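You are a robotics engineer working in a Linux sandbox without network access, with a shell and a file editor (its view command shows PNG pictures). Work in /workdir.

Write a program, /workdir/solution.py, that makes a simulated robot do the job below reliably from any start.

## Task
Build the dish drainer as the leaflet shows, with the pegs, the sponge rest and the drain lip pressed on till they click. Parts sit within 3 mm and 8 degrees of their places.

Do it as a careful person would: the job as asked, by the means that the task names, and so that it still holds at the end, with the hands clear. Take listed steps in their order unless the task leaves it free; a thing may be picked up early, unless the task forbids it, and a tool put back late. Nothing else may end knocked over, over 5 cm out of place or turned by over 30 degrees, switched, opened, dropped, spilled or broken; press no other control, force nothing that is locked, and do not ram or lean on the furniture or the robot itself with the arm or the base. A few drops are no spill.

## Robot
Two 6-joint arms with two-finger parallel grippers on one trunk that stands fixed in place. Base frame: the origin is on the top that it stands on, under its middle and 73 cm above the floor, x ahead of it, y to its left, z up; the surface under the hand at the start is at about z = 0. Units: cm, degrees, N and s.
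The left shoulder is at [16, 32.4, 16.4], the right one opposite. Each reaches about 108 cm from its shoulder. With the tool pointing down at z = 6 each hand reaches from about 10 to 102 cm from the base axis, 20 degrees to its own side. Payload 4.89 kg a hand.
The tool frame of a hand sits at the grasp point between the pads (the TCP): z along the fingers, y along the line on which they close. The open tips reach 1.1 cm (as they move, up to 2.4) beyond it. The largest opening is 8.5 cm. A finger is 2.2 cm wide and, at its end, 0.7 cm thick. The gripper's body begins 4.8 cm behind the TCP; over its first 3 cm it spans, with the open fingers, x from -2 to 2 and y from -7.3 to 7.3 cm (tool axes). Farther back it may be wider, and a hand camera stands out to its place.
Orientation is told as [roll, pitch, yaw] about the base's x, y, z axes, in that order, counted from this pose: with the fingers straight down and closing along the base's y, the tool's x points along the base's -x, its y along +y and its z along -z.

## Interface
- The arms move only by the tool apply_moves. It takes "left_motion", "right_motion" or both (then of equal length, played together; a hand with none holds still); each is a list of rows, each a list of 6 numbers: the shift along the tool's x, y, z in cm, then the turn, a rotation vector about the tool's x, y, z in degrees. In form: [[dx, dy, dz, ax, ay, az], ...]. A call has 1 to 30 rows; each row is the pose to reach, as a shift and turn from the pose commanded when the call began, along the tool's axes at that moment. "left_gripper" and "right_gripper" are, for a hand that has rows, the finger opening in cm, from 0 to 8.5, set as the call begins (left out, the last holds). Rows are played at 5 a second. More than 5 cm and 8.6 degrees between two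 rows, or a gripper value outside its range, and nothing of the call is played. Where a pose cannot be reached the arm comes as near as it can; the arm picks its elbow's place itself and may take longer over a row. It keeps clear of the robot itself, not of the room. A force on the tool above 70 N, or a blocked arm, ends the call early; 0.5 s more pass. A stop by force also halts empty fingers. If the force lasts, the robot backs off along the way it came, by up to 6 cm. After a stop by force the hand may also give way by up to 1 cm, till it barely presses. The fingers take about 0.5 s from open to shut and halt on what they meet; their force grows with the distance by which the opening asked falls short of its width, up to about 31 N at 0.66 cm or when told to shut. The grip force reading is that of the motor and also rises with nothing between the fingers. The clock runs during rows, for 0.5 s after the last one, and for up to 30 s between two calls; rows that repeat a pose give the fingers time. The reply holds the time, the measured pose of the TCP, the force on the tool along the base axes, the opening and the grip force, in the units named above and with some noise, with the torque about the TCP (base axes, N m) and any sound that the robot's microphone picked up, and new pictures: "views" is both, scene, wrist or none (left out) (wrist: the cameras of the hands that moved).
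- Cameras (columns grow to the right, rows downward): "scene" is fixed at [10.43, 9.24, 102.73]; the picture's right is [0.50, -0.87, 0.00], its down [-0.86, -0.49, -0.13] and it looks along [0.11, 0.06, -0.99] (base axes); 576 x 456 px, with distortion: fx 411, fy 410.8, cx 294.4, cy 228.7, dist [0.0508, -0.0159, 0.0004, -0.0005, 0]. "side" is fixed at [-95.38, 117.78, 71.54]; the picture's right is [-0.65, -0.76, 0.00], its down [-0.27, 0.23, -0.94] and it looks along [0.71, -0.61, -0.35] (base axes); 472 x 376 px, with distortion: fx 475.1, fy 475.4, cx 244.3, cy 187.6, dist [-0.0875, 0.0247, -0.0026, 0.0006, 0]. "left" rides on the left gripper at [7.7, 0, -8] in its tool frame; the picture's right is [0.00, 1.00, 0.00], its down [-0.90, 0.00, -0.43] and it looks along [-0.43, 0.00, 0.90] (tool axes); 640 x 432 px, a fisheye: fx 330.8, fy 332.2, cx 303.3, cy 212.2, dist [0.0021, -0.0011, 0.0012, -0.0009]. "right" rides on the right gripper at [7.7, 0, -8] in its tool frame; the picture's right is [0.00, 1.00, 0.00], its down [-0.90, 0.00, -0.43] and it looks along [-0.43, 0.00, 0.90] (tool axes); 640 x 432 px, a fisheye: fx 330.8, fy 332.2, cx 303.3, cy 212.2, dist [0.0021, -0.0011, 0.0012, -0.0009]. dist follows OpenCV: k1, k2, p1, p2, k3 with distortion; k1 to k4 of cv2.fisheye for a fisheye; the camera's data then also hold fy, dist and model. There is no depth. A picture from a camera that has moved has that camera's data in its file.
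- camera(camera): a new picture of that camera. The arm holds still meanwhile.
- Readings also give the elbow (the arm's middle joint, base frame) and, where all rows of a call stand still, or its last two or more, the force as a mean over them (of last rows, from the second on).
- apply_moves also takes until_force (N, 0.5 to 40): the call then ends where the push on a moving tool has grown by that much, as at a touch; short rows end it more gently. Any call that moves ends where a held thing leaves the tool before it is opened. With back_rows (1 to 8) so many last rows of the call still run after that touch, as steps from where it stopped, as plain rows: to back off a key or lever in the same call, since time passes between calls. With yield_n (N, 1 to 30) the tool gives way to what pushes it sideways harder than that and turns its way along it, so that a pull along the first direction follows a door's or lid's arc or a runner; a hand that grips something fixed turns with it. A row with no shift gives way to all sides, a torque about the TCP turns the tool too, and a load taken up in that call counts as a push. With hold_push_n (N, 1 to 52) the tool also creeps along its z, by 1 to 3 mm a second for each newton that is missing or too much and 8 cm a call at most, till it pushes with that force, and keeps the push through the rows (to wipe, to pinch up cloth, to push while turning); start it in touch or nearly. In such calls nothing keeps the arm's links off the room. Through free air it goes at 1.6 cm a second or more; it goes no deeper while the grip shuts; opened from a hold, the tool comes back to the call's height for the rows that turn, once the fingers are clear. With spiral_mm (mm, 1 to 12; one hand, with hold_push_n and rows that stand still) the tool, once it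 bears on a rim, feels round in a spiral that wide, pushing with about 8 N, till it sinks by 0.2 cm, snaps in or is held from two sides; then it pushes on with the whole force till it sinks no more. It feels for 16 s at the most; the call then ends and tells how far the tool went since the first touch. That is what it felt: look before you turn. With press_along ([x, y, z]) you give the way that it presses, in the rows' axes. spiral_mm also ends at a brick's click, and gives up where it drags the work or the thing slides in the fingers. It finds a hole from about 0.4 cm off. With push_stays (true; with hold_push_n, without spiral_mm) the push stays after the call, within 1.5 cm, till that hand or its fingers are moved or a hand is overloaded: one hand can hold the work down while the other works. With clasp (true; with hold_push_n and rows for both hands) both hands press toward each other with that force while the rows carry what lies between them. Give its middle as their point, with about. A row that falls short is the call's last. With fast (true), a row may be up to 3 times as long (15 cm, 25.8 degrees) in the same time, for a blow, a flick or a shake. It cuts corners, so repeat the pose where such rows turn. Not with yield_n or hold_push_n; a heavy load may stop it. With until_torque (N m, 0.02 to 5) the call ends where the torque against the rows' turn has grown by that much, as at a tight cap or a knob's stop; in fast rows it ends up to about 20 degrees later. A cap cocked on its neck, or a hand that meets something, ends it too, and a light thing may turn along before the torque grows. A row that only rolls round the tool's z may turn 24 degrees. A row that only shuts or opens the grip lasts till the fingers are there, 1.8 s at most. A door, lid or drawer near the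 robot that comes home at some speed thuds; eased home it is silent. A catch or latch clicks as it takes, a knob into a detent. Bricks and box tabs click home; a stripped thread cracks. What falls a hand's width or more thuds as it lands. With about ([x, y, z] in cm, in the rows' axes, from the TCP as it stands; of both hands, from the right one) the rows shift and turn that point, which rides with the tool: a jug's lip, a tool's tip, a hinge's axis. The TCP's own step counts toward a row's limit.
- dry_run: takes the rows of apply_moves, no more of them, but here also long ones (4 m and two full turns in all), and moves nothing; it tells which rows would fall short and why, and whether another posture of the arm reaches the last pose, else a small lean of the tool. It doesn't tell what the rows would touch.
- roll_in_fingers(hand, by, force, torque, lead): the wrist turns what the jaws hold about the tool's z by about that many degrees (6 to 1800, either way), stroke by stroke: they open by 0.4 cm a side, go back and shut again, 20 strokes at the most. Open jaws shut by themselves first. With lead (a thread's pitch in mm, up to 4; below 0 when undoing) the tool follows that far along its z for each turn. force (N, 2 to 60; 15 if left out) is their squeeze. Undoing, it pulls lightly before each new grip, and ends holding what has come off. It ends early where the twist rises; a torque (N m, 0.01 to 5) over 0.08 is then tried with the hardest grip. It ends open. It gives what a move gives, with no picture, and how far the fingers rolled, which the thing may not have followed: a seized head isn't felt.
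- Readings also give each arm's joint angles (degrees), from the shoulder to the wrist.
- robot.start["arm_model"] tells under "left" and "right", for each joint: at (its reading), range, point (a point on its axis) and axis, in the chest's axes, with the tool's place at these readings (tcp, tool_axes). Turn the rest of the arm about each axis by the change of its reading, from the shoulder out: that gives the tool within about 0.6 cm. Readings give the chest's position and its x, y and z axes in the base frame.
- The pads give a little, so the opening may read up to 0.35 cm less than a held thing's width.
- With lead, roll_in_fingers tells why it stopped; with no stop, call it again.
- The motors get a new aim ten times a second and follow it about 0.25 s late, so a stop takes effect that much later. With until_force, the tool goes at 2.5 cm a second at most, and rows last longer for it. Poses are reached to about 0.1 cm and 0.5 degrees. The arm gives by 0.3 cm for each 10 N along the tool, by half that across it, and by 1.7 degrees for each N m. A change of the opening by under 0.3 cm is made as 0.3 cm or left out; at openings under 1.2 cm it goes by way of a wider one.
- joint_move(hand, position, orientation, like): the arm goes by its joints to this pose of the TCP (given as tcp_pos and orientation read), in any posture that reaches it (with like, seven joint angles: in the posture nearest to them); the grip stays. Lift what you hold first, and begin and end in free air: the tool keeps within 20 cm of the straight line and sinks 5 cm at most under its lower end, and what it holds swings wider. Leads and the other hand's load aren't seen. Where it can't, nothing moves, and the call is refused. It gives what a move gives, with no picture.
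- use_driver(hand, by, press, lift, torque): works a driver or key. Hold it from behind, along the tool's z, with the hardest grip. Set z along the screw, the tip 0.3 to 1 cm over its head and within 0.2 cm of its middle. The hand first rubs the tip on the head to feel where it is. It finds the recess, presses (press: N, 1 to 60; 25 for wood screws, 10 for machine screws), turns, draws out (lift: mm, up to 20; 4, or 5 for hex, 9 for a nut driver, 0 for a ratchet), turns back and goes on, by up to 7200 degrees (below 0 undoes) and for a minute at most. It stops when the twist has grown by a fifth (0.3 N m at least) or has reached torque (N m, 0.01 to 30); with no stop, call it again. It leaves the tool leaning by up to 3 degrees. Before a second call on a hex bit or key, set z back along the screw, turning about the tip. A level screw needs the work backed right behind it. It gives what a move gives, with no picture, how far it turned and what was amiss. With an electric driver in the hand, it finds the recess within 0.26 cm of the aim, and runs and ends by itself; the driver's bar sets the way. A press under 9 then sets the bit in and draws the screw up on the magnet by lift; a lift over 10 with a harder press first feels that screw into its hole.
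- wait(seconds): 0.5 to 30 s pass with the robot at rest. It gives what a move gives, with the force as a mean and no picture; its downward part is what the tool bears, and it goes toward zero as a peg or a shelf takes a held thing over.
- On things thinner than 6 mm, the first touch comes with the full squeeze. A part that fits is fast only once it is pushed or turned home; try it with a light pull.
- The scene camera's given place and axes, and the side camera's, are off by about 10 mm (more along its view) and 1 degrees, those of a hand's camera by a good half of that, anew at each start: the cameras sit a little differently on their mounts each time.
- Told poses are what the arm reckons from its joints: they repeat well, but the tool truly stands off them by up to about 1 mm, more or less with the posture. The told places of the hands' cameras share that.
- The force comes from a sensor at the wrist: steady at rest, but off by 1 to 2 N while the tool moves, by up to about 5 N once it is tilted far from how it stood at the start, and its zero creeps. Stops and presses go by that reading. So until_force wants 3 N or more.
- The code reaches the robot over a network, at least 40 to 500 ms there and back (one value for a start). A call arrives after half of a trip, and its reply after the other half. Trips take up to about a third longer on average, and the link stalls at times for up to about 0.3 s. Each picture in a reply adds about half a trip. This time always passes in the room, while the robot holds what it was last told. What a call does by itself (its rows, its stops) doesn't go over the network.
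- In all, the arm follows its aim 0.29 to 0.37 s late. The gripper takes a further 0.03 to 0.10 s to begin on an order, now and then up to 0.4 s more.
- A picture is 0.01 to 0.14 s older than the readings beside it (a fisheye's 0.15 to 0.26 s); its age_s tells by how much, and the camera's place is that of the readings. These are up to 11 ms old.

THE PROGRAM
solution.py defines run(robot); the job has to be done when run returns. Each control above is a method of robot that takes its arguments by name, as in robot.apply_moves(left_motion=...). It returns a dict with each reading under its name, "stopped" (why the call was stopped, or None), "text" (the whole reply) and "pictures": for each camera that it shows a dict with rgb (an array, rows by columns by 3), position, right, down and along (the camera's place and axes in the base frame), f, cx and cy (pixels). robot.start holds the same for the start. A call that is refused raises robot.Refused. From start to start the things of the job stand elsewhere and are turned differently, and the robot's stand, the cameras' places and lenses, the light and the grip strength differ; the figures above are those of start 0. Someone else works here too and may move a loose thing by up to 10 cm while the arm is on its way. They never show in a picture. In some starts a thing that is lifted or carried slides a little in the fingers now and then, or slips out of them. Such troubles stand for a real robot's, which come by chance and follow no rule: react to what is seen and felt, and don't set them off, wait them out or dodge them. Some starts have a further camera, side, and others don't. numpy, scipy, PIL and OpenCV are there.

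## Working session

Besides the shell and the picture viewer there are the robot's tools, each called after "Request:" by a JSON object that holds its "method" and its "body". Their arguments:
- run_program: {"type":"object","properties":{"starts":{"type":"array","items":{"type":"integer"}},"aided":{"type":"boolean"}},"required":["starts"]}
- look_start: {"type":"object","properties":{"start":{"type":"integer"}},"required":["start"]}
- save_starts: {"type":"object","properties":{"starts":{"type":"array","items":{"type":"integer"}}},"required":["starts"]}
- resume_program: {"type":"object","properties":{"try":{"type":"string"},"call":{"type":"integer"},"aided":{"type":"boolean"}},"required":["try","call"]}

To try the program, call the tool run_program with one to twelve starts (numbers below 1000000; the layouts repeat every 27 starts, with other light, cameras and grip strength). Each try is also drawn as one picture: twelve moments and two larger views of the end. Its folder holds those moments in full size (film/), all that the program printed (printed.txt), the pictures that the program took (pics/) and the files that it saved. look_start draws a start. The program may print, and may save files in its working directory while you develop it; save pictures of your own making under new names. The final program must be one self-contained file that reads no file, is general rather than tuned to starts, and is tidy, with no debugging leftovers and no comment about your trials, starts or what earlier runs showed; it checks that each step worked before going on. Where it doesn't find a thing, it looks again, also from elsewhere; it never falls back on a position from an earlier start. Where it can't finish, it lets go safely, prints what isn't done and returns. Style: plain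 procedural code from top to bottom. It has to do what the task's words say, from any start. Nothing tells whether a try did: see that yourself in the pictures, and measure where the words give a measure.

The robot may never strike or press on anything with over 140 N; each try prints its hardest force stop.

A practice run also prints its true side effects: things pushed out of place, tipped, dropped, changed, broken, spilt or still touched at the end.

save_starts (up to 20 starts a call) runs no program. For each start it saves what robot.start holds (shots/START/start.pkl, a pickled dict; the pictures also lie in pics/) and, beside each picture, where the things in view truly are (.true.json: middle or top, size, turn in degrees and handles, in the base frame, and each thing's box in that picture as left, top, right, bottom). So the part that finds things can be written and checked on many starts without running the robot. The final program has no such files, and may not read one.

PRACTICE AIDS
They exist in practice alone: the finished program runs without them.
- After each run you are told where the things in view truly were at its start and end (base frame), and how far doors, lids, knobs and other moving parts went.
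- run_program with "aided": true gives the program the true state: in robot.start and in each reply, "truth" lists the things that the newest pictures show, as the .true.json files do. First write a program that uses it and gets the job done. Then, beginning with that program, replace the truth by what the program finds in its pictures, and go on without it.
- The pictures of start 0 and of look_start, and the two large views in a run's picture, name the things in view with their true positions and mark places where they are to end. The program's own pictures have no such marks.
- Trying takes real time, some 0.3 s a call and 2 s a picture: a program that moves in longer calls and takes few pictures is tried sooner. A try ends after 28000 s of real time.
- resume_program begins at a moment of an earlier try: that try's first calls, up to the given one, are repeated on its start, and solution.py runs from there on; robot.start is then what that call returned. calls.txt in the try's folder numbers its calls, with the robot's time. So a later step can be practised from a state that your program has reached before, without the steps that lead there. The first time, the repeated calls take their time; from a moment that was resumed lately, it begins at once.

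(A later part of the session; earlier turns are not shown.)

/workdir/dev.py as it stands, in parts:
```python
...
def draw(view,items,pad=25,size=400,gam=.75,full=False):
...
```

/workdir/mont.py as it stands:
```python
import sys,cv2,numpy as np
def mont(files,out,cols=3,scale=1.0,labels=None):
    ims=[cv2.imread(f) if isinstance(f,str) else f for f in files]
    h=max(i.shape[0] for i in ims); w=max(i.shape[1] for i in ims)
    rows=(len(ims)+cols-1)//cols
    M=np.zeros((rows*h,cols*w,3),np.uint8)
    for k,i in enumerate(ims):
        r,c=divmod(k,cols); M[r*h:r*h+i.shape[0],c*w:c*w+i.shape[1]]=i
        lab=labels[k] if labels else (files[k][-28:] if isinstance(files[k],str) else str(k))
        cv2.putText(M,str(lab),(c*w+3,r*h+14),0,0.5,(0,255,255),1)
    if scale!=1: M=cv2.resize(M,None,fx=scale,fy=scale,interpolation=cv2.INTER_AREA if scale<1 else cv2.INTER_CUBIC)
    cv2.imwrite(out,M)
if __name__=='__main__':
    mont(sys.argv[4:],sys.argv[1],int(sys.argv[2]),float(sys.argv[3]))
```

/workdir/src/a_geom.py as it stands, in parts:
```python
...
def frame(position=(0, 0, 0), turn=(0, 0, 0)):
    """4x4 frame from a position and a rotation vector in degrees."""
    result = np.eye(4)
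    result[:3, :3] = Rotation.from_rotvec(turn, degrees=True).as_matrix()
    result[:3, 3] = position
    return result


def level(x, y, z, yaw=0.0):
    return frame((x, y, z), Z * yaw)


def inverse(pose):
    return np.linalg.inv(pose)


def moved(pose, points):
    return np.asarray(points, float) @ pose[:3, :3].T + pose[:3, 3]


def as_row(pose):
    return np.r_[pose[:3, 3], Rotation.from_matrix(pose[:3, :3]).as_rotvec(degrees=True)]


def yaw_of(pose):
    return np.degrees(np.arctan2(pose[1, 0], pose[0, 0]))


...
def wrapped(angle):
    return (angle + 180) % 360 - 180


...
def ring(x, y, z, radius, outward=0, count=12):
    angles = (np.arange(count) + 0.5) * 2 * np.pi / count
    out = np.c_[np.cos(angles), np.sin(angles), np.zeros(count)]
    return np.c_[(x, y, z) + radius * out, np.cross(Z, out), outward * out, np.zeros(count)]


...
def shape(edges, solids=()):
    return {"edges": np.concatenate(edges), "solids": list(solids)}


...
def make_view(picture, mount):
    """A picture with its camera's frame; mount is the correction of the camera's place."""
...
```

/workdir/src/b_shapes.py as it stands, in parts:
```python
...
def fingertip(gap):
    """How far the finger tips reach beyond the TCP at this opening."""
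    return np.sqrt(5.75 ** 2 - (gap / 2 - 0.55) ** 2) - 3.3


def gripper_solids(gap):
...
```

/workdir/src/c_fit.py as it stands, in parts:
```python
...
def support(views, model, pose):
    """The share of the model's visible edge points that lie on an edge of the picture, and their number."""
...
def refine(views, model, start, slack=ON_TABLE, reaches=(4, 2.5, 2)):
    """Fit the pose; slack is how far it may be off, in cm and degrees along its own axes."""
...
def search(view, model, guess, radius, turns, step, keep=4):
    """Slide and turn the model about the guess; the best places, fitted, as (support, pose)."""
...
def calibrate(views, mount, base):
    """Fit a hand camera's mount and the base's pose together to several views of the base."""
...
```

```bash
cd /workdir && cat > xlib.py <<'E'

import pickle
np.set_printoptions(precision=3,suppress=True,linewidth=170)
S={'mount':{h:np.eye(4) for h in HANDS},'log':[]}
def init(robot): S['robot']=robot; S['last']=robot.start
def tcp(h):
    r=S['last']; T=frame(r[h+'_tcp_pos']); T[:3,:3]=Rotation.from_euler('xyz',r[h+'_orientation'],degrees=True).as_matrix()
    return T@DOWN
def call(h,rows,gap=None,say=None,**k):
    a={h+'_motion':[list(map(float,r)) for r in rows]}
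    if gap is not None: a[h+'_gripper']=gap
    r=S['robot'].apply_moves(**a,**k); S['last']=r
    extra=[l for l in r['text'].split('\n') if not any(l.startswith(p) for p in ('left_','right_','chest','time_s','left joints','right joints','truth'))]
    if say or extra or r['stopped']:
        print(f"  [{say}] t={r['time_s']} p={r[h+'_tcp_pos']} o={r[h+'_orientation']} F={r.get(h+'_mean force',r[h+'_wrist_force'])} M={r[h+'_moment']} gap={r[h+'_finger_gap']}/{r[h+'_grasp_force']} stop={r['stopped']}",*[e[:300] for e in extra if not r['stopped'] or r['stopped'] not in e])
    return r
def goto(h,T,gap=None,step=4.5,hold=0,**k):
    while True:
        d=as_row(inverse(tcp(h))@T); n=int(max(1,np.ceil(np.linalg.norm(d[:3])/step),np.ceil(np.linalg.norm(d[3:])/8)))
        r=call(h,([d*(i+1)/n for i in range(n)]+[d]*hold)[:30],gap,**k)
        if n<=30 or r['stopped']: return r
def shift(h,v,step=1.0,hold=0,**k):
    d=np.r_[tcp(h)[:3,:3].T@np.array(v,float),0,0,0]; n=int(max(1,np.ceil(np.linalg.norm(v)/step)))
    return call(h,[d*(i+1)/n for i in range(n)]+[d]*hold,**k)
def still(h,n=3,**k): return call(h,[np.zeros(6)]*n,**k)
def servo(h,T,n=3,say=False):
    goto(h,T,hold=2)
    for i in range(n+1):
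        e=as_row(inverse(tcp(h))@T)
        if say: print('  servo',e)
        if i==n or (np.abs(e[:3]).max()<.02 and np.abs(e[3:]).max()<.12): break
        call(h,[e]*2)
def look(h,tag=''):
    pic=S['robot'].camera(camera=h)['pictures'][h]
    S['log'].append(dict(tag=tag,cam=h,pic=pic,last={k:v for k,v in S['last'].items() if k!='pictures'},mount=S['mount'][h]))
    v=make_view(pic,S['mount'][h]); v['hidden']=[(tcp(h),gripper_solids(S['last'][h+'_finger_gap']))]; return v
def save(): pickle.dump(S['log'],open('log.pkl','wb'))
def aim(target,dist,yaw,pitch):
    R=frame(turn=Z*yaw)@frame(turn=Y*pitch)@DOWN
    return frame(np.array(target)-moved(R,np.array([7.7,0,-8])+dist*np.array([-.431,0,.9023])))@R
def truth(n,r=None): return [t for t in (r or S['robot'].start)['truth'] if t['name']==n]
def near_yaw(h,G,alts=(0,180)):
    """the turned grasp whose yaw is nearest to the arm's comfortable one"""
    f=np.array([6,-42 if h=='right' else 42]); th=np.degrees(np.arctan2(*(G[1::-1,3]-f[::-1])))+(-15 if h=='right' else 15)*-1
    return min((G@frame(turn=Z*a) for a in alts),key=lambda T:abs(wrapped(yaw_of(T@DOWN)-th)))
def lift(h,z): shift(h,(0,0,max(0,z-tcp(h)[2,3])),step=4.5)
def calib(h,base):
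    V=[]
    for yaw,pitch,dist in ((-60,10,28),(0,25,36),(60,0,24),(120,10,28)):
        goto(h,aim(base[:3,3]+(0,0,2),dist,yaw if h=='right' else -yaw,pitch),hold=3); v=look(h,'cal')
        sc,v['base']=search(v,SHAPES['base'],base,2,np.arange(-4,5,1),.25)[0]; V.append(v); print('cal',sc,as_row(v['base']))
    S['mount'][h],base=calibrate(V,S['mount'][h],V[0]['base']); print('mount',as_row(S['mount'][h]),as_row(base),support(V,SHAPES['base'],base))
    return base
E
cat > mk.sh <<'E'
#!/bin/bash
# usage: mk.sh exp.py  -> experiment build
cat src/[a-c]_*.py xlib.py $1 > solution.py
E
chmod +x mk.sh
cat > e1.py <<'E'
def run(robot):
    init(robot); h='right'
    try:
        base=calib(h,level(25.5,-9.3,0,-91))
        for name,guess,gx,gz,width,seat in (('lip',level(50.9,-44.1,0,149),1.5,.5,5.4,level(-8.7,-9.13,2)),('rest',level(35.2,-44.7,0,49),0,1.0,5.6,level(12.3,-4.5,2))):
            print('=====',name)
            lift(h,16)
            G=near_yaw(h,guess@level(0,gx,gz+fingertip(width),90)@DOWN)
            rel=inverse(guess)@G
            goto(h,frame((0,0,14))@G); goto(h,frame((0,0,6))@G,gap=8.5,hold=3); v=look(h,name+' hover')
            sc,P=search(v,SHAPES[name],guess,1,np.arange(-6,7,2),.15)[0]; print('found',sc,as_row(P))
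            G=P@rel
            goto(h,frame((0,0,2))@G,gap=width+1.6); servo(h,G,say=True)
            still(h,5,gap=0,say='grip'); v=look(h,name+' gripped'); held=inverse(tcp(h))@P
            shift(h,(0,0,8),step=2,hold=2,say='lifted'); v=look(h,name+' lifted')
            P2=refine([v],SHAPES[name],tcp(h)@held,np.array([.3,.3,.3,3,3,3])); print('in hand',as_row(inverse(tcp(h)@held)@P2),support([v],SHAPES[name],P2))
            lift(h,16)
            T=base@seat@inverse(held)
            if name=='rest': T=min((base@seat@level(0,0,0,a)@inverse(held) for a in (0,180)),key=lambda T:abs(wrapped(yaw_of(T@DOWN)-40)))
            mid=frame((0,0,12))@T; goto(h,mid); 
            goto(h,frame((0,0,6))@T,hold=3); v=look(h,name+' over')
            v['hidden'].append((tcp(h)@held,SHAPES[name]['solids']))
            b2=refine([v],SHAPES['base'],base); print('base',as_row(inverse(base)@b2),support([v],SHAPES['base'],b2)); T=b2@inverse(base)@T; base=b2
            v['hidden'].pop()
            P2=refine([v],SHAPES[name],tcp(h)@held,np.array([.3,.3,.3,3,3,3])); print('in hand',as_row(inverse(tcp(h)@held)@P2),support([v],SHAPES[name],P2))
            servo(h,frame((0,0,1.5))@T,say=True); print('seat z',T[2,3]); look(h,name+' low')
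            shift(h,(0,0,-1.9),step=.2,until_force=4,say='touch'); still(h,say='rest'); look(h,name+' touched')
            for f in (8,14,20,28):
                still(h,8,hold_push_n=f,say=f'push {f}')
            look(h,name+' pressed')
            still(h,4,gap=width+1.6,say='open'); shift(h,(0,0,8),step=2,hold=2); v=look(h,name+' done')
            P2=refine([v],SHAPES[name],base@seat,np.array([.3,.3,.3,3,3,3])); print('seated',as_row(inverse(base@seat)@P2),support([v],SHAPES[name],P2))
    finally: save()
E
./mk.sh e1.py
```

```text
(no output)
```

Request:
{"method": "run_program", "body": {"starts": [10], "aided": true}}

```text
start 10: the program crashed; ended at 67 s after 48 calls; force stops 0; side effects: none; picture: runs/007_start10/film.png
truly, at the start (base frame, cm): drainer base middle [25.5, -9.3, 1.5], turned -91.0 degrees; plate hoop middle [29.6, 23.9, 4.8], turned -70.0 degrees; plate hoop middle [30.8, 20.5, 4.8], turned -70.0 degrees; plate hoop middle [32.1, 17.2, 4.8], turned -70.0 degrees; plate hoop middle [33.3, 13.8, 4.8], turned -70.0 degrees; cutlery holder middle [43.2, -3.0, 4.3], turned 135.0 degrees; cutlery divider middle [36.3, -31.9, 5.4], turned -87.0 degrees; bottle peg middle [38.0, 27.1, 6.3], turned 110.0 degrees; bottle peg middle [39.3, 23.7, 6.3], turned 110.0 degrees; bottle peg middle [40.5, 20.3, 6.3], turned 110.0 degrees; bottle peg middle [41.8, 16.9, 6.3], turned 110.0 degrees; sponge rest middle [35.2, -44.7, 1.4], turned 49.0 degrees; drain lip middle [50.9, -44.1, 0.8], turned 149.0 degrees; drainer leaflet middle [60.7, -8.4, 13.3], turned -89.0 degrees; slotted block middle [36.3, -31.9, 1.2], turned -87.0 degrees; packing block middle [33.8, 19.8, 1.6], turned -70.0 degrees
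truly, at the end (base frame, cm): drainer base middle [25.5, -9.3, 1.5], turned -91.0 degrees; plate hoop middle [29.6, 23.9, 4.8], turned -70.0 degrees; plate hoop middle [30.8, 20.5, 4.8], turned -70.0 degrees; plate hoop middle [32.1, 17.2, 4.8], turned -70.0 degrees; plate hoop middle [33.3, 13.8, 4.8], turned -70.0 degrees; cutlery holder middle [43.2, -3.0, 4.3], turned 135.0 degrees; cutlery divider middle [36.3, -31.9, 5.4], turned -87.0 degrees; bottle peg middle [38.0, 27.1, 6.3], turned 110.0 degrees; bottle peg middle [39.3, 23.7, 6.3], turned 110.0 degrees; bottle peg middle [40.5, 20.3, 6.3], turned 110.0 degrees; bottle peg middle [41.8, 16.9, 6.3], turned 110.0 degrees; sponge rest middle [35.2, -44.7, 1.4], turned 49.0 degrees; drain lip middle [15.6, -0.4, 2.2], turned -91.0 degrees; drainer leaflet middle [60.7, -8.4, 13.3], turned -89.0 degrees; slotted block middle [36.3, -31.9, 1.2], turned -87.0 degrees; packing block middle [33.8, 19.8, 1.6], turned -70.0 degrees
.4] F=[-2.42, -4.74, 19.15] M=[-0.15, 0.17, 0.03] gap=5.4/31.5 stop=None
  [push 28] t=55.3 p=[17.98, -0.31, 5.41] o=[0.0, 0.2, 179.4] F=[-3.51, -6.58, 27.32] M=[-0.2, 0.18, 0.03] gap=5.4/31.9 stop=None
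  [open] t=57.8 p=[17.98, -0.31, 5.41] o=[-0.1, 0.3, 179.4] F=[0.26, 0.19, -0.16] M=[-0.03, 0.04, 0.02] gap=7.05/0.1 stop=None
seated [ 0.114 -0.185  0.001 -1.863 -4.93   2.004] (np.float32(0.29574165), 154)
===== rest
  [None] t=62.7 p=[22.29, -11.62, 16.23] o=[0.1, 0.2, -145.5] F=[-0.2, 0.7, -1.1] M=[-0.12, -0.02, 0.01] gap=7.05/0.1 stop=None right hand out of reach, approached as far as the arm can: row 5 (row 5: joint 6 at its end (1 is at the shoulder); short by 1.2 cm and 3.0 degrees)
  [None] t=64.2 p=[22.27, -11.6, 16.22] o=[0.6, 0.6, -145.0] F=[-0.2, 0.2, -0.8] M=[-0.06, -0.02, 0.01] gap=8.52/0.2 stop=None right hand out of reach, approached as far as the arm can: row 1 (row 1: joint 6 at its end (1 is at the shoulder); short by 2.6 cm and 7.0 degrees)
found 0.41721854 [ 35.368 -44.598   0.      0.      0.     50.645]
  [None] t=66.0 p=[22.19, -11.57, 16.23] o=[0.6, 0.6, -145.0] F=[-0.1, -0.1, -0.5] M=[-0.01, -0.01, 0.02] gap=7.24/0.0 stop=None right hand out of reach, approached as far as the arm can: row 1 (row 1: joint 6 at its end (1 is at the shoulder); short by 2.6 cm and 7.0 degrees)
  [None] t=67.0 p=[22.19, -11.57, 16.23] o=[0.6, 0.6, -145.0] F=[-0.3, 0.2, -0.5] M=[-0.05, -0.04, 0.02] gap=7.24/0.2 stop=None right hand out of reach, approached as far as the arm can: row 1 (row 1: joint 6 at its end (1 is at the shoulder); short by 2.7 cm and 7.0 degrees)
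  servo [  -8.287   34.474   13.514    0.973    0.134 -105.646]
Traceback (most recent call last):
  File "solution.py", line 469, in run
    goto(h,frame((0,0,2))@G,gap=width+1.6); servo(h,G,say=True)
                                            ~~~~~^^^^^^^^^^^^^^
  File "solution.py", line 435, in servo
    call(h,[e]*2)
    ~~~~^^^^^^^^^
  File "solution.py", line 415, in call
    r=S['robot'].apply_moves(**a,**k); S['last']=r
Refused: row 1 steps farther than a row can; nothing moved
```

```bash
cd /workdir && head -32 runs/007_start10/printed.txt | cut -c1-260; cat > show.py <<'E'
import sys
from dev import *
def load(run): return pickle.load(open(glob.glob(f'runs/{run}*/log.pkl')[0],'rb'))
def tool_of(last,h):
    T=frame(last[h+'_tcp_pos']); T[:3,:3]=Rotation.from_euler('xyz',last[h+'_orientation'],degrees=True).as_matrix(); return T@DOWN
def mk(l,mount=None):
    v=make_view(l['pic'],l['mount'] if mount is None else mount); v['tool']=tool_of(l['last'],l['cam']); v['hidden']=[(v['tool'],gripper_solids(l['last'][l['cam']+'_finger_gap']))]; return v
if __name__=='__main__':
    L=load(sys.argv[1]); idx=eval(sys.argv[2]); x0,y0,x1,y1=eval(sys.argv[3]); cols=int(sys.argv[4]); sc=float(sys.argv[5])
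    mont([(255*(L[i]['pic']['rgb'][y0:y1,x0:x1,::-1]/255.)**.7).astype(np.uint8) for i in idx],'v/a.png',cols,sc,[f"{i} {L[i]['tag']}" for i in idx])
E
python show.py 007 "range(4,12)" "120,100,500,432" 4 0.9
```

```text
cal 0.7167382 [ 25.198  -8.928   0.     -0.     -0.    -91.25 ]
cal 0.7316017 [ 25.141  -9.258   0.     -0.     -0.    -91.236]
cal 0.7264574 [ 25.332  -9.48    0.     -0.     -0.    -91.297]
cal 0.7070329 [ 25.615  -9.404   0.     -0.     -0.    -91.285]
mount [ 0.007  0.279  0.308  0.03   0.159 -0.181] [ 25.395  -9.182   0.     -0.     -0.    -91.094] (np.float32(0.97188014), 862)
===== lip
found 0.8929538 [ 50.833 -43.787   0.      0.      0.    149.827]
  servo [-0.017  0.022  0.007  0.2   -0.     0.173]
  servo [-0.009  0.017  0.007  0.2   -0.     0.173]
  servo [ 0.086 -0.039 -0.093 -0.301  0.199 -0.328]
  servo [ 0.005  0.021  0.017 -0.001 -0.5    0.173]
  [grip] t=27.8 p=[50.1, -45.08, 2.56] o=[0.0, 0.5, 60.0] F=[-0.19, -0.21, -0.36] M=[0.03, -0.04, -0.01] gap=5.4/32.3 stop=None
  [lifted] t=30.0 p=[50.09, -45.13, 10.57] o=[0.0, 0.5, 60.0] F=[0.1, 0.15, -0.48] M=[-0.02, 0.08, 0.01] gap=5.4/31.2 stop=None
in hand [0.081 0.018 0.093 0.363 0.441 0.39 ] (np.float32(0.66223216), 145)
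base [ 0.021 -0.     0.     0.     0.     0.07 ] (np.float32(0.89642334), 130)
in hand [-0.1    0.176  0.034  2.91  -0.203  0.645] (np.float32(0.7682191), 144)
  servo [ 0.007  0.002  0.02  -0.098  0.2   -0.249]
  servo [ 0.017 -0.008  0.    -0.102  0.2    0.251]
  servo [ 0.007 -0.008  0.     0.003 -0.3   -0.249]
  servo [-0.073 -0.027 -0.01  -0.102  0.2    0.251]
seat z 4.5600000000000005
  [touch] t=44.3 p=[17.96, -0.34, 5.41] o=[-0.1, 0.3, 179.4] F=[0.1, -0.1, 0.4] M=[-0.02, 0.05, 0.03] gap=5.4/31.5 stop=stopped in row 6 (right hand): the force on the tool changed by as much as was asked; the commanded pose now lies on the row's line, as far 
  [rest] t=45.6 p=[17.96, -0.34, 5.41] o=[-0.1, 0.3, 179.4] F=[0.22, -0.11, 0.1] M=[-0.01, 0.06, 0.03] gap=5.4/32.2 stop=None
  [push 8] t=48.2 p=[17.97, -0.33, 5.41] o=[0.0, 0.3, 179.4] F=[-0.91, -2.04, 7.87] M=[-0.07, 0.08, 0.03] gap=5.4/31.6 stop=None
  [push 14] t=50.6 p=[17.97, -0.33, 5.41] o=[0.0, 0.2, 179.4] F=[-1.57, -3.23, 12.75] M=[-0.1, 0.13, 0.02] gap=5.4/31.9 stop=None
  [push 20] t=52.9 p=[17.97, -0.32, 5.41] o=[0.0, 0.2, 179.4] F=[-2.42, -4.74, 19.15] M=[-0.15, 0.17, 0.03] gap=5.4/31.5 stop=None
  [push 28] t=55.3 p=[17.98, -0.31, 5.41] o=[0.0, 0.2, 179.4] F=[-3.51, -6.58, 27.32] M=[-0.2, 0.18, 0.03] gap=5.4/31.9 stop=None
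  [open] t=57.8 p=[17.98, -0.31, 5.41] o=[-0.1, 0.3, 179.4] F=[0.26, 0.19, -0.16] M=[-0.03, 0.04, 0.02] gap=7.05/0.1 stop=None
seated [ 0.114 -0.185  0.001 -1.863 -4.93   2.004] (np.float32(0.29574165), 154)
===== rest
  [None] t=62.7 p=[22.29, -11.62, 16.23] o=[0.1, 0.2, -145.5] F=[-0.2, 0.7, -1.1] M=[-0.12, -0.02, 0.01] gap=7.05/0.1 stop=None right hand out of reach, approached as far as the arm can: row 5 (row 5: joint 6 at its end (1 is at the shoulder); short by 1.2 cm 
  [None] t=64.2 p=[22.27, -11.6, 16.22] o=[0.6, 0.6, -145.0] F=[-0.2, 0.2, -0.8] M=[-0.06, -0.02, 0.01] gap=8.52/0.2 stop=None right hand out of reach, approached as far as the arm can: row 1 (row 1: joint 6 at its end (1 is at the shoulder); short by 2.6 cm a
```

View /workdir/v/a.png

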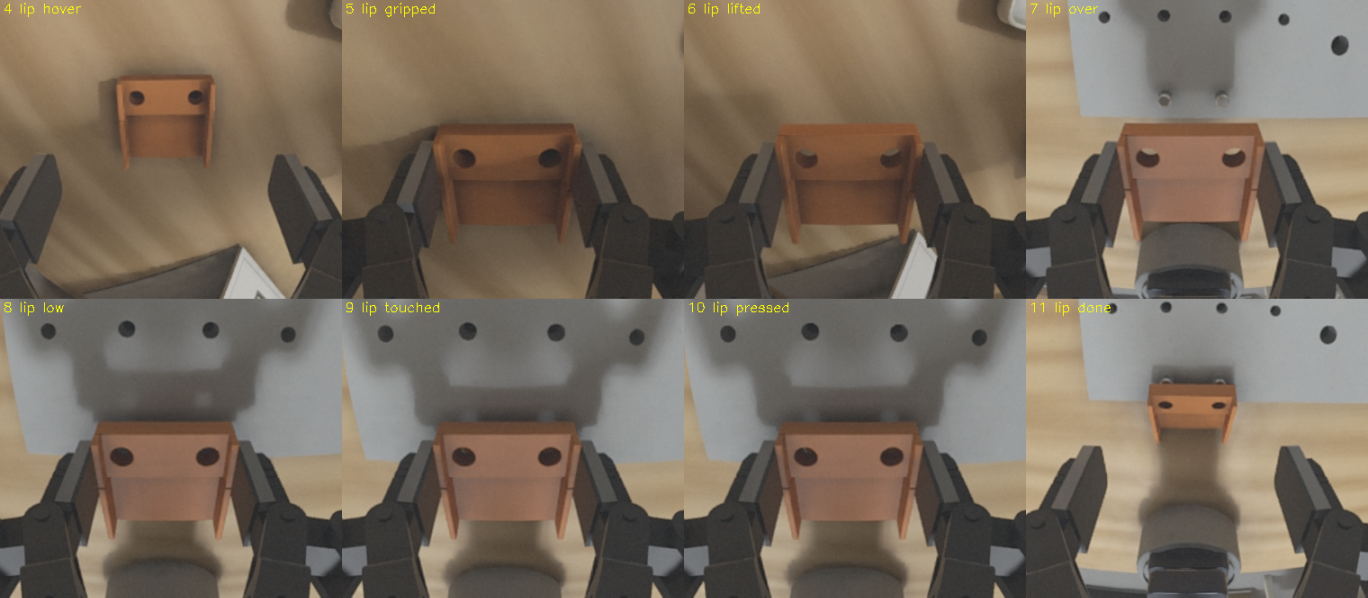

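```bash
cd /workdir && cat > an.py <<'E'
from show import *
L=load('007'); V=[mk(l) for l in L]
mount=L[-1]['mount']
base=level(25.395,-9.182,0,-91.094); lip=level(50.833,-43.787,0,149.827)
S6=np.array([.3,.3,.3,3,3,3])
held=inverse(V[5]['tool'])@lip
ims=[draw(V[4],[(SHAPES['lip'],lip)]),draw(V[5],[(SHAPES['lip'],lip)])]
print(as_row(inverse(lip)@refine([V[5]],SHAPES['lip'],lip)))
for i in (7,8,9,11):
    b=refine([V[i]],SHAPES['base'],base); print(i,as_row(b),as_row(inverse(base@level(-8.7,-9.13,2))@V[i]['tool']@held))
st=shape([ring(u,-7.4,z,.35) for u in(-10.4,-7) for z in (2,2.85)])
for i in (7,9,11): ims.append(draw(V[i],[(SHAPES['lip'],V[i]['tool']@held),(st,base)] if i<11 else [(st,base)]))
ims.append(draw(mk(L[2],mount),[(SHAPES['base'],base),(st,base)]))
mont(ims,'v/a.png',3)
E
python an.py; sed -n 1,60p runs/007_start10/calls.txt | cut -c1-150 | sed -n 14,22p
```

```text
[ 0.104 -0.053  0.     0.     0.     0.874]
7 [ 25.394  -9.203   0.     -0.     -0.    -91.023] [-0.039  0.134  6.012  0.301 -0.199  0.219]
8 [ 25.364  -9.232   0.     -0.     -0.    -91.015] [ 0.061  0.053  1.495 -0.201  0.099  0.322]
9 [ 25.368  -9.233   0.     -0.     -0.    -91.167] [ 0.022  0.032  0.855 -0.201  0.099  0.322]
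11 [ 25.373  -9.218   0.     -0.     -0.    -91.061] [ 0.022  0.022  7.875 -0.201  0.099  0.322]
14 22.4 s apply_moves
15 23.5 s apply_moves
16 24.7 s apply_moves
17 25.8 s apply_moves
18 27.8 s apply_moves
19 27.9 s camera
20 30.0 s apply_moves
21 30.2 s camera
22 31.4 s apply_moves
```

View /workdir/v/a.png

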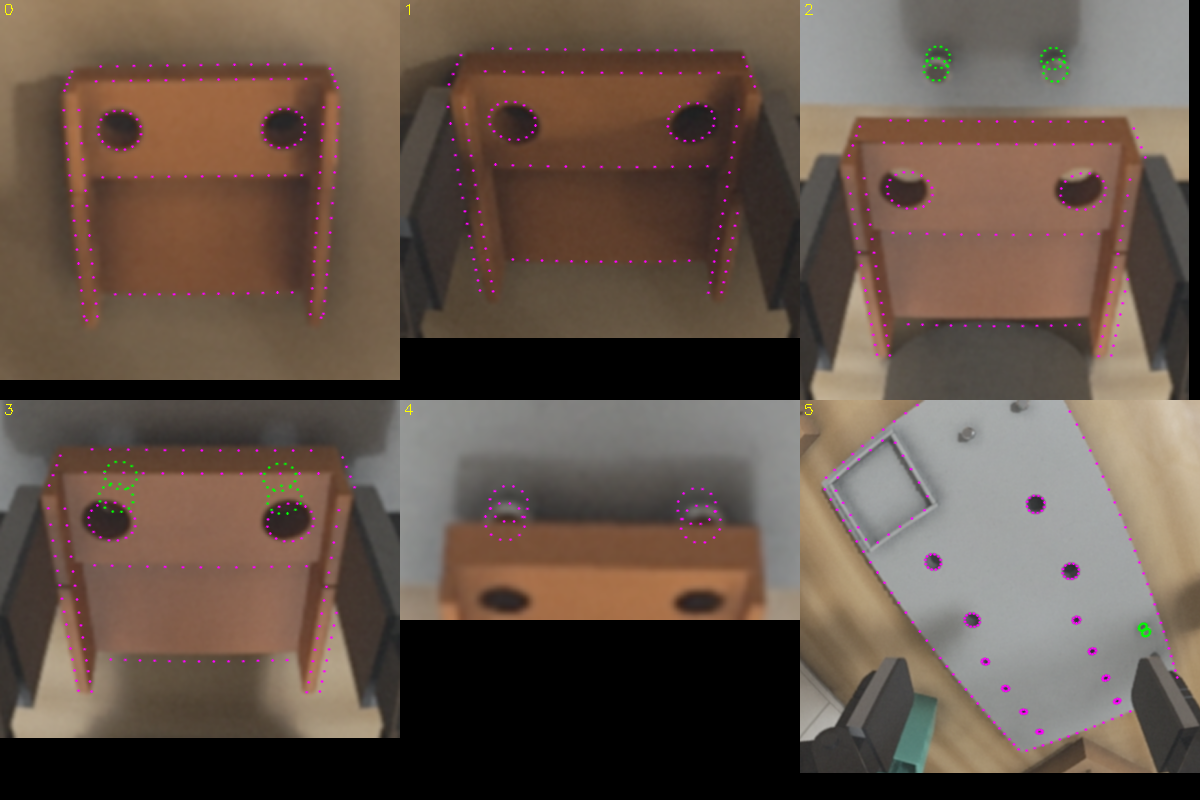

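```bash
cd /workdir && sed -n 28,40p runs/007_start10/calls.txt | tr '\n' ';'; cat > e2.py <<'E'
def run(robot):
    init(robot); h='right'; S['mount'][h]=frame((0.007,0.279,0.308),(0.03,0.159,-0.181))
    try:
        r=still(h,3,hold_push_n=26,spiral_mm=3,say='spiral'); print(r['text'][-900:]); print([k for k in r if not k.startswith(('left','right'))])
        look(h,'spiralled')
        still(h,8,hold_push_n=28,say='push')
        still(h,4,gap=7,say='open'); shift(h,(0,0,8),step=2,hold=2); v=look(h,'done')
        T=tcp(h); print(as_row(T))
        rng=np.random.default_rng(1); acc=np.eye(4)
        for rows in ([[0,0,-.3,0,0,0],[0,0,0,0,0,0]],[[0,0,-.3,0,0,0],[0,0,0,0,0,0]],[[.03,0,0,0,0,0]],[[.03,0,0,0,0,0]],[[.03,0,0,0,0,0]],[[.03,0,0,0,0,0]],[[0,0,-.3,0,0,0],[0,0,0,0,0,0]],[[0,0,-.15,0,0,0],[0,0,0,0,0,0]],[[0,0,-1,0,0,0],[0,0,0,0,0,0]],[[0,0,-.3,0,0,0],[0,0,0,0,0,0]],[[0,0,0,.2,0,0]],[[0,0,-.3,0,0,0],[0,0,0,0,0,0]],[[0,0,0,0,0,.2]],[[0,0,.3,0,0,0]],[[0,0,.5,0,0,0]],[[0,0,-3,0,0,0]],[[0,0,.3,0,0,0]],[[0,0,.3,0,0,0]],[[4,0,0,0,0,8]],[[0,0,.3,0,0,0]],[[0,0,.3,0,0,0]]):
            call(h,rows+[rows[-1]]*2); acc=acc@frame(rows[-1][:3],rows[-1][3:]); print(rows[0],len(rows),as_row(inverse(T@acc)@tcp(h)))
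    finally: save()
E
./mk.sh e2.py
```

```text
28 41.0 s apply_moves;29 42.2 s apply_moves;30 42.4 s camera;31 44.3 s apply_moves;32 45.6 s apply_moves;33 45.8 s camera;34 48.2 s apply_moves;35 50.6 s apply_moves;36 52.9 s apply_moves;37 55.3 s apply_moves;38 55.4 s camera;39 57.8 s apply_moves;40 59.7 s apply_moves;
```

Request:
{"method": "resume_program", "body": {"try": "runs/007_start10", "call": 32}}

```text
start 10: the program ran to its end; ended at 88 s after 27 calls; force stops 0; side effects: none; picture: runs/008_start10/film.png
truly, at the start (base frame, cm): drainer base middle [25.5, -9.3, 1.5], turned -91.0 degrees; plate hoop middle [29.6, 23.9, 4.8], turned -70.0 degrees; plate hoop middle [30.8, 20.5, 4.8], turned -70.0 degrees; plate hoop middle [32.1, 17.2, 4.8], turned -70.0 degrees; plate hoop middle [33.3, 13.8, 4.8], turned -70.0 degrees; cutlery holder middle [43.2, -3.0, 4.3], turned 135.0 degrees; cutlery divider middle [36.3, -31.9, 5.4], turned -87.0 degrees; bottle peg middle [38.0, 27.1, 6.3], turned 110.0 degrees; bottle peg middle [39.3, 23.7, 6.3], turned 110.0 degrees; bottle peg middle [40.5, 20.3, 6.3], turned 110.0 degrees; bottle peg middle [41.8, 16.9, 6.3], turned 110.0 degrees; sponge rest middle [35.2, -44.7, 1.4], turned 49.0 degrees; drain lip middle [50.9, -44.1, 0.8], turned 149.0 degrees; drainer leaflet middle [60.7, -8.4, 13.3], turned -89.0 degrees; slotted block middle [36.3, -31.9, 1.2], turned -87.0 degrees; packing block middle [33.8, 19.8, 1.6], turned -70.0 degrees
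truly, at the end (base frame, cm): drainer base middle [25.5, -9.3, 1.5], turned -91.0 degrees; plate hoop middle [29.6, 23.9, 4.8], turned -70.0 degrees; plate hoop middle [30.8, 20.5, 4.8], turned -70.0 degrees; plate hoop middle [32.1, 17.2, 4.8], turned -70.0 degrees; plate hoop middle [33.3, 13.8, 4.8], turned -70.0 degrees; cutlery holder middle [43.2, -3.0, 4.3], turned 135.0 degrees; cutlery divider middle [36.3, -31.9, 5.4], turned -87.0 degrees; bottle peg middle [38.0, 27.1, 6.3], turned 110.0 degrees; bottle peg middle [39.3, 23.7, 6.3], turned 110.0 degrees; bottle peg middle [40.5, 20.3, 6.3], turned 110.0 degrees; bottle peg middle [41.8, 16.9, 6.3], turned 110.0 degrees; sponge rest middle [35.2, -44.7, 1.4], turned 49.0 degrees; drain lip middle [16.4, -0.4, 2.8], turned -90.0 degrees; drainer leaflet middle [60.7, -8.4, 13.3], turned -89.0 degrees; packing block middle [33.8, 19.8, 1.6], turned -70.0 degrees; slotted block middle [36.3, -31.9, 1.2], turned -87.0 degrees
 [0.2, -0.4, 179.4]
right_wrist_force: [-0.1, -0.5, 1.6]
right_mean force: [-1.01, -1.42, 8.71]
right_moment: [-0.07, 0.15, 0.04]
right_finger_gap: 5.4
right_grasp_force: 31.7
right_joint angles: [56.0, 7.5, 0.0, 131.8, 138.9, 89.7, -123.4]
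right_elbow: [8.51, -37.0, 58.48]
right joints allow a turn about the tool's z of: [290.0, -50.0]
the right tool went since the first touch: [-0.24, -0.14, -0.84]
chest position: [0.0, -0.0, 16.4]
chest axes: [[1.0, 0.0, 0.0], [0.0, 1.0, 0.0], [0.0, 0.0, 1.0]]
heard: snap
stopped in row 3 (right hand): it sank and bears again, or is held from two sides; the commanded pose is now the measured one
['stopped', 'text', 'time_s', 'the right tool went since the first touch', 'chest position', 'chest axes', 'heard', 'stopped in row 3 (right hand)', 'pictures']
  [push] t=53.4 p=[17.72, -0.47, 4.55] o=[0.2, -0.2, 179.5] F=[-3.33, -5.98, 24.37] M=[-0.2, 0.16, 0.04] gap=5.4/31.4 stop=None
  [open] t=56.0 p=[17.72, -0.47, 4.55] o=[0.1, -0.2, 179.5] F=[0.16, 0.21, 0.2] M=[-0.09, 0.05, 0.02] gap=7.05/0.1 stop=None
[ 17.66   -0.52   11.64  179.899  -0.785  -0.315]
[0, 0, -0.3, 0, 0, 0] 2 [ 0.01 -0.02  0.01 -0.   -0.    0.  ]
[0, 0, -0.3, 0, 0, 0] 2 [ 0.02 -0.03  0.04 -0.   -0.    0.  ]
[0.03, 0, 0, 0, 0, 0] 1 [-0.01 -0.03  0.03 -0.   -0.    0.  ]
[0.03, 0, 0, 0, 0, 0] 1 [ 0.09  -0.041  0.029 -0.    -0.     0.   ]
[0.03, 0, 0, 0, 0, 0] 1 [ 0.06  -0.041  0.029 -0.    -0.     0.   ]
[0.03, 0, 0, 0, 0, 0] 1 [ 0.03  -0.041  0.029 -0.    -0.     0.   ]
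[0, 0, -0.3, 0, 0, 0] 2 [ 0.03  -0.061  0.039 -0.    -0.     0.   ]
[0, 0, -0.15, 0, 0, 0] 2 [ 0.03  -0.061  0.019 -0.    -0.     0.   ]
[0, 0, -1, 0, 0, 0] 2 [ 0.03  -0.061  0.039 -0.1   -0.     0.   ]
[0, 0, -0.3, 0, 0, 0] 2 [ 0.039 -0.081  0.029 -0.    -0.     0.   ]
[0, 0, 0, 0.2, 0, 0] 1 [ 0.039 -0.081  0.03  -0.2   -0.     0.   ]
[0, 0, -0.3, 0, 0, 0] 2 [ 0.039 -0.081  0.01  -0.2   -0.     0.   ]
[0, 0, 0, 0, 0, 0.2] 1 [ 0.039 -0.082  0.01  -0.2    0.    -0.2  ]
[0, 0, 0.3, 0, 0, 0] 1 [ 0.03  -0.101  0.03  -0.2    0.    -0.2  ]
[0, 0, 0.5, 0, 0, 0] 1 [ 0.002 -0.08   0.07  -0.2    0.    -0.2  ]
[0, 0, -3, 0, 0, 0] 1 [ 0.011 -0.085  0.01  -0.2    0.    -0.2  ]
[0, 0, 0.3, 0, 0, 0] 1 [-0.018 -0.084  0.03  -0.2    0.    -0.2  ]
[0, 0, 0.3, 0, 0, 0] 1 [ 0.014 -0.074  0.08  -0.2    0.    -0.2  ]
[4, 0, 0, 0, 0, 8] 1 [ 0.005 -0.064  0.056  0.23   0.113  0.2  ]
[0, 0, 0.3, 0, 0, 0] 1 [-0.013 -0.061  0.066  0.23   0.113  0.1  ]
[0, 0, 0.3, 0, 0, 0] 1 [ 0.008 -0.063  0.086  0.23   0.113  0.1  ]
```

```bash
cd /workdir && cat > an.py <<'E'
from show import *
L=load('007'); V=[mk(l) for l in L]; K=[mk(l) for l in load('008')]
base=level(25.395,-9.182,0,-91.094); lip=level(50.833,-43.787,0,149.827)
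S6=np.array([.3,.3,.3,3,3,3]); M=SHAPES['lip']
held=inverse(V[5]['tool'])@lip
ims=[]
rng=np.random.default_rng(0)
for v in V[4:10]+K[:1]:
    P0=v['tool']@held if v is not V[4] else lip
    R=[refine([v],M,P0@frame(rng.normal(size=3)*.08),S6,(6,4,2.5,2)) for i in range(12)]
    R=sorted(R,key=lambda P:-support([v],M,P)[0])
    print([round(float(support([v],M,P)[0]),2) for P in R[:8]],as_row(inverse(P0)@R[0]))
    ims.append(draw(v,[(M,R[0])],pad=10))
b=refine([K[0]],SHAPES['base'],base); print('seat',as_row(inverse(b)@R[0]))
v=K[1]; b=refine([v],SHAPES['base'],base); P=refine([v],M,b@level(-8.7,-9.13,2),S6); print(as_row(inverse(b)@P),support([v],M,P))
ims=[ims[1],ims[3],ims[6],draw(v,[(M,P)],pad=10)]
mont(ims,'v/a.png',4,.9)
E
python an.py
```

```text
[0.92, 0.92, 0.92, 0.91, 0.91, 0.91, 0.91, 0.91] [-0.007 -0.001  0.004 -0.122  0.375 -0.105]
[0.78, 0.77, 0.77, 0.77, 0.77, 0.77, 0.77, 0.77] [ 0.106 -0.008  0.061  0.067 -0.097  0.811]
[0.68, 0.67, 0.67, 0.67, 0.67, 0.67, 0.67, 0.67] [0.079 0.014 0.089 0.324 0.473 0.391]
[0.77, 0.77, 0.77, 0.77, 0.77, 0.77, 0.77, 0.76] [-0.1    0.176  0.035  2.924 -0.19   0.641]
[0.8, 0.8, 0.8, 0.8, 0.8, 0.79, 0.79, 0.78] [-0.086  0.182  0.01   2.795 -0.119  0.514]
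[0.8, 0.79, 0.79, 0.79, 0.79, 0.79, 0.79, 0.78] [-0.083  0.142  0.013  2.788 -0.183  0.605]
[0.73, 0.72, 0.72, 0.72, 0.72, 0.72, 0.71, 0.71] [-0.095  0.149  0.111  1.832  0.249  0.599]
seat [-8.683 -9.167  2.132  0.931  0.053  0.814]
[-8.688 -9.162  2.176  1.095  0.007  0.682] (np.float32(0.8109756), 154)
```

View /workdir/v/a.png

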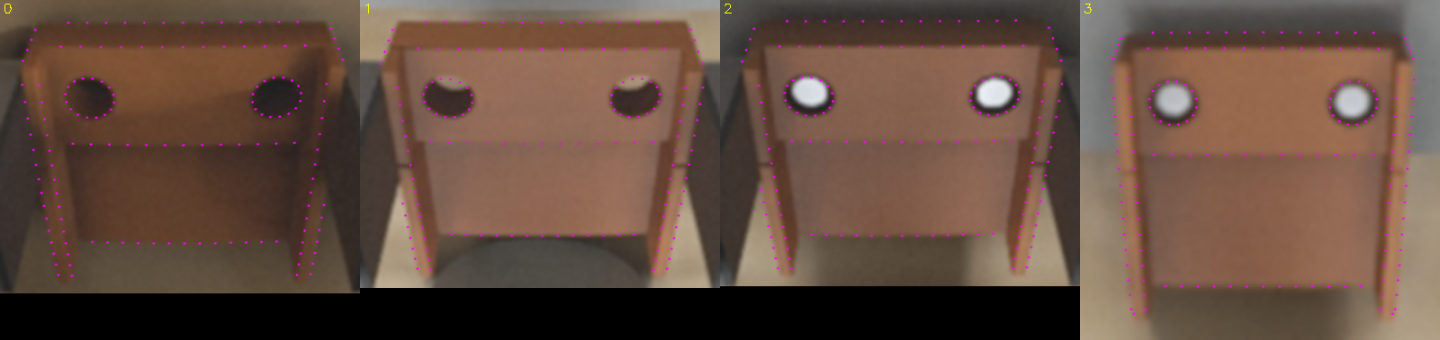

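```bash
cd /workdir && cat > an.py <<'E'
from show import *
L=load('007'); V=[mk(l) for l in L]
for v in V: print(as_row(inverse(v['tool'])@v['told']))
a,b=V[6]['image'][200:370,190:410],V[7]['image'][200:370,190:410]
n=lambda x:(x.mean(2)/x.mean()*120).clip(0,255)
im=np.dstack([n(a),n(a),n(b)]).astype(np.uint8)
mont([a[:,:,::-1].astype(np.uint8),b[:,:,::-1].astype(np.uint8),im],'v/a.png',3,2)
E
python an.py
```

```text
[  7.789   0.089  -7.948 -19.985 -20.051  88.329]
[  7.684   0.137  -7.989 -19.993 -20.077  88.333]
[  7.607   0.017  -7.957 -19.971 -19.944  88.284]
[  7.621  -0.074  -7.958 -19.922 -19.994  88.285]
[  7.57    0.068  -7.97  -19.96  -20.025  88.282]
[  7.595   0.055  -7.954 -19.991 -20.031  88.301]
[  7.599   0.041  -7.974 -19.963 -20.014  88.315]
[  7.721  -0.135  -7.983 -20.037 -19.961  88.265]
[  7.731  -0.114  -7.969 -20.035 -19.975  88.323]
[  7.691  -0.114  -7.97  -20.037 -19.968  88.311]
[  7.677  -0.11   -7.973 -19.957 -19.959  88.296]
[  7.681  -0.124  -7.97  -20.027 -19.936  88.317]
[  7.812  -0.109  -7.96  -20.023 -19.982  88.344]
```

View /workdir/v/a.png

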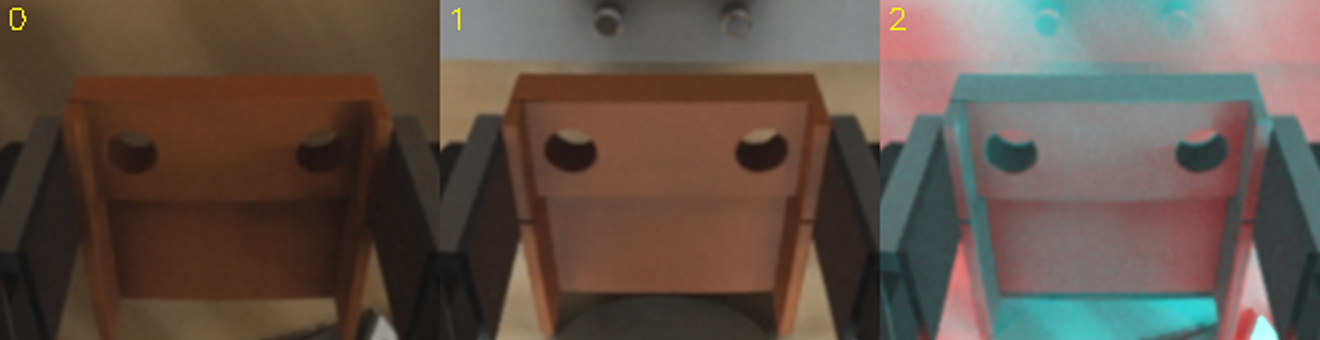

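```bash
cd /workdir && cat > an.py <<'E'
from show import *
for run in ('007','004'):
  L=load(run)
  for h in HANDS:
    V=[mk(l,np.eye(4)) for l in L if l['cam']==h]
    if not V: continue
    A=np.concatenate([np.c_[v['tool'][:3,:3],np.eye(3)] for v in V]); b=np.concatenate([v['told'][:3,3]-v['tool'][:3,3] for v in V])
    x=np.linalg.lstsq(A,b,rcond=None)[0]; print(run,h,x,(A@x-b).std())
    for v in V[::max(1,len(V)//7)]: print('   ',v['tool'][:3,3],round(yaw_of(v['tool']@DOWN)),v['told'][:3,3]-moved(v['tool'],(7.7,0,-8)))
E
python an.py; python - <<'E'
import json
print(open('/workdir/start0/pics/000_right.json').read())
E
```

```text
007 right [ 7.7    0.    -7.97   0.014  0.121 -0.004] 0.015760119813665045
    [24.81 -8.23 19.73] -60 [ 0.028  0.128 -0.036]
    [28.78 -9.22 27.47] 0 [ 0.011  0.137 -0.017]
    [ 24.22 -11.65  15.66] 60 [ 0.032  0.089 -0.043]
    [ 26.12 -10.42  19.8 ] 120 [ 0.03   0.098 -0.056]
    [ 50.11 -45.35   8.55] 59 [ 0.009  0.146 -0.03 ]
    [ 50.1  -45.08   2.56] 60 [ 0.005  0.118 -0.047]
    [ 50.09 -45.13  10.57] 60 [ 0.015  0.108 -0.027]
    [18.04 -0.27 10.58] 179 [ 0.023  0.135 -0.017]
    [17.98 -0.38  6.05] 179 [ 0.033  0.114 -0.03 ]
    [17.96 -0.34  5.41] 179 [-0.007  0.114 -0.03 ]
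    [17.98 -0.31  5.41] 179 [-0.022  0.11  -0.027]
    [17.95 -0.34 12.43] 179 [-0.017  0.124 -0.03 ]
    [ 22.27 -11.6   16.22] -145 [ 0.03   0.153 -0.04 ]
004 left [ 7.699  0.002 -8.024 -0.059 -0.052  0.037] 0.014392518346410161
    [40.09 26.74 19.08] 0 [-0.068 -0.029  0.065]
    [36.24 24.21 19.31] 80 [-0.089 -0.039  0.07 ]
    [38.97 25.44 19.29] 150 [-0.067 -0.07   0.063]
    [30.66 26.83 18.12] 0 [-0.072 -0.063  0.042]
    [37.11 24.65 19.35] -80 [-0.064 -0.051  0.037]
    [37.3   3.94 18.04] 0 [-0.023 -0.061  0.036]
    [35.71  6.73 17.97] 60 [-0.059 -0.032  0.073]
    [35.65  1.01 17.95] -60 [-0.046 -0.045  0.067]
    [32.4   1.04 18.02] -120 [-0.066 -0.076  0.084]
004 right [ 7.689 -0.001 -7.997 -0.082 -0.033 -0.023] 0.01632025487077436
    [37.34  3.93 18.02] 0 [-0.089 -0.015 -0.017]
    [32.25  0.9  17.03] 60 [-0.024 -0.011 -0.033]
    [ 25.26 -42.35   5.34] 0 [-0.093 -0.021 -0.055]
    [ 23.29 -41.34   5.88] 26 [-0.087 -0.002 -0.048]
    [ 26.21 -21.09   6.71] 80 [-0.076 -0.027 -0.033]
    [ 37.78 -15.58  13.76] 80 [-0.072 -0.021 -0.004]
    [ 37.06 -27.45  15.42] 0 [-0.068 -0.043 -0.027]
    [ 38.43 -29.93  15.11] -80 [-0.091 -0.05  -0.021]
{"position": [31.15, 1.81, 41.17], "right": [0.0002, 1.0, -0.001], "down": [0.9023, 0.0002, 0.4311], "along": [0.4311, -0.001, -0.9023], "f": 330.8, "cx": 303.3, "cy": 212.2, "fy": 332.2, "dist": [0.0021, -0.0011, 0.0012, -0.0009], "model": "fisheye", "age_s": 0.219}
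```

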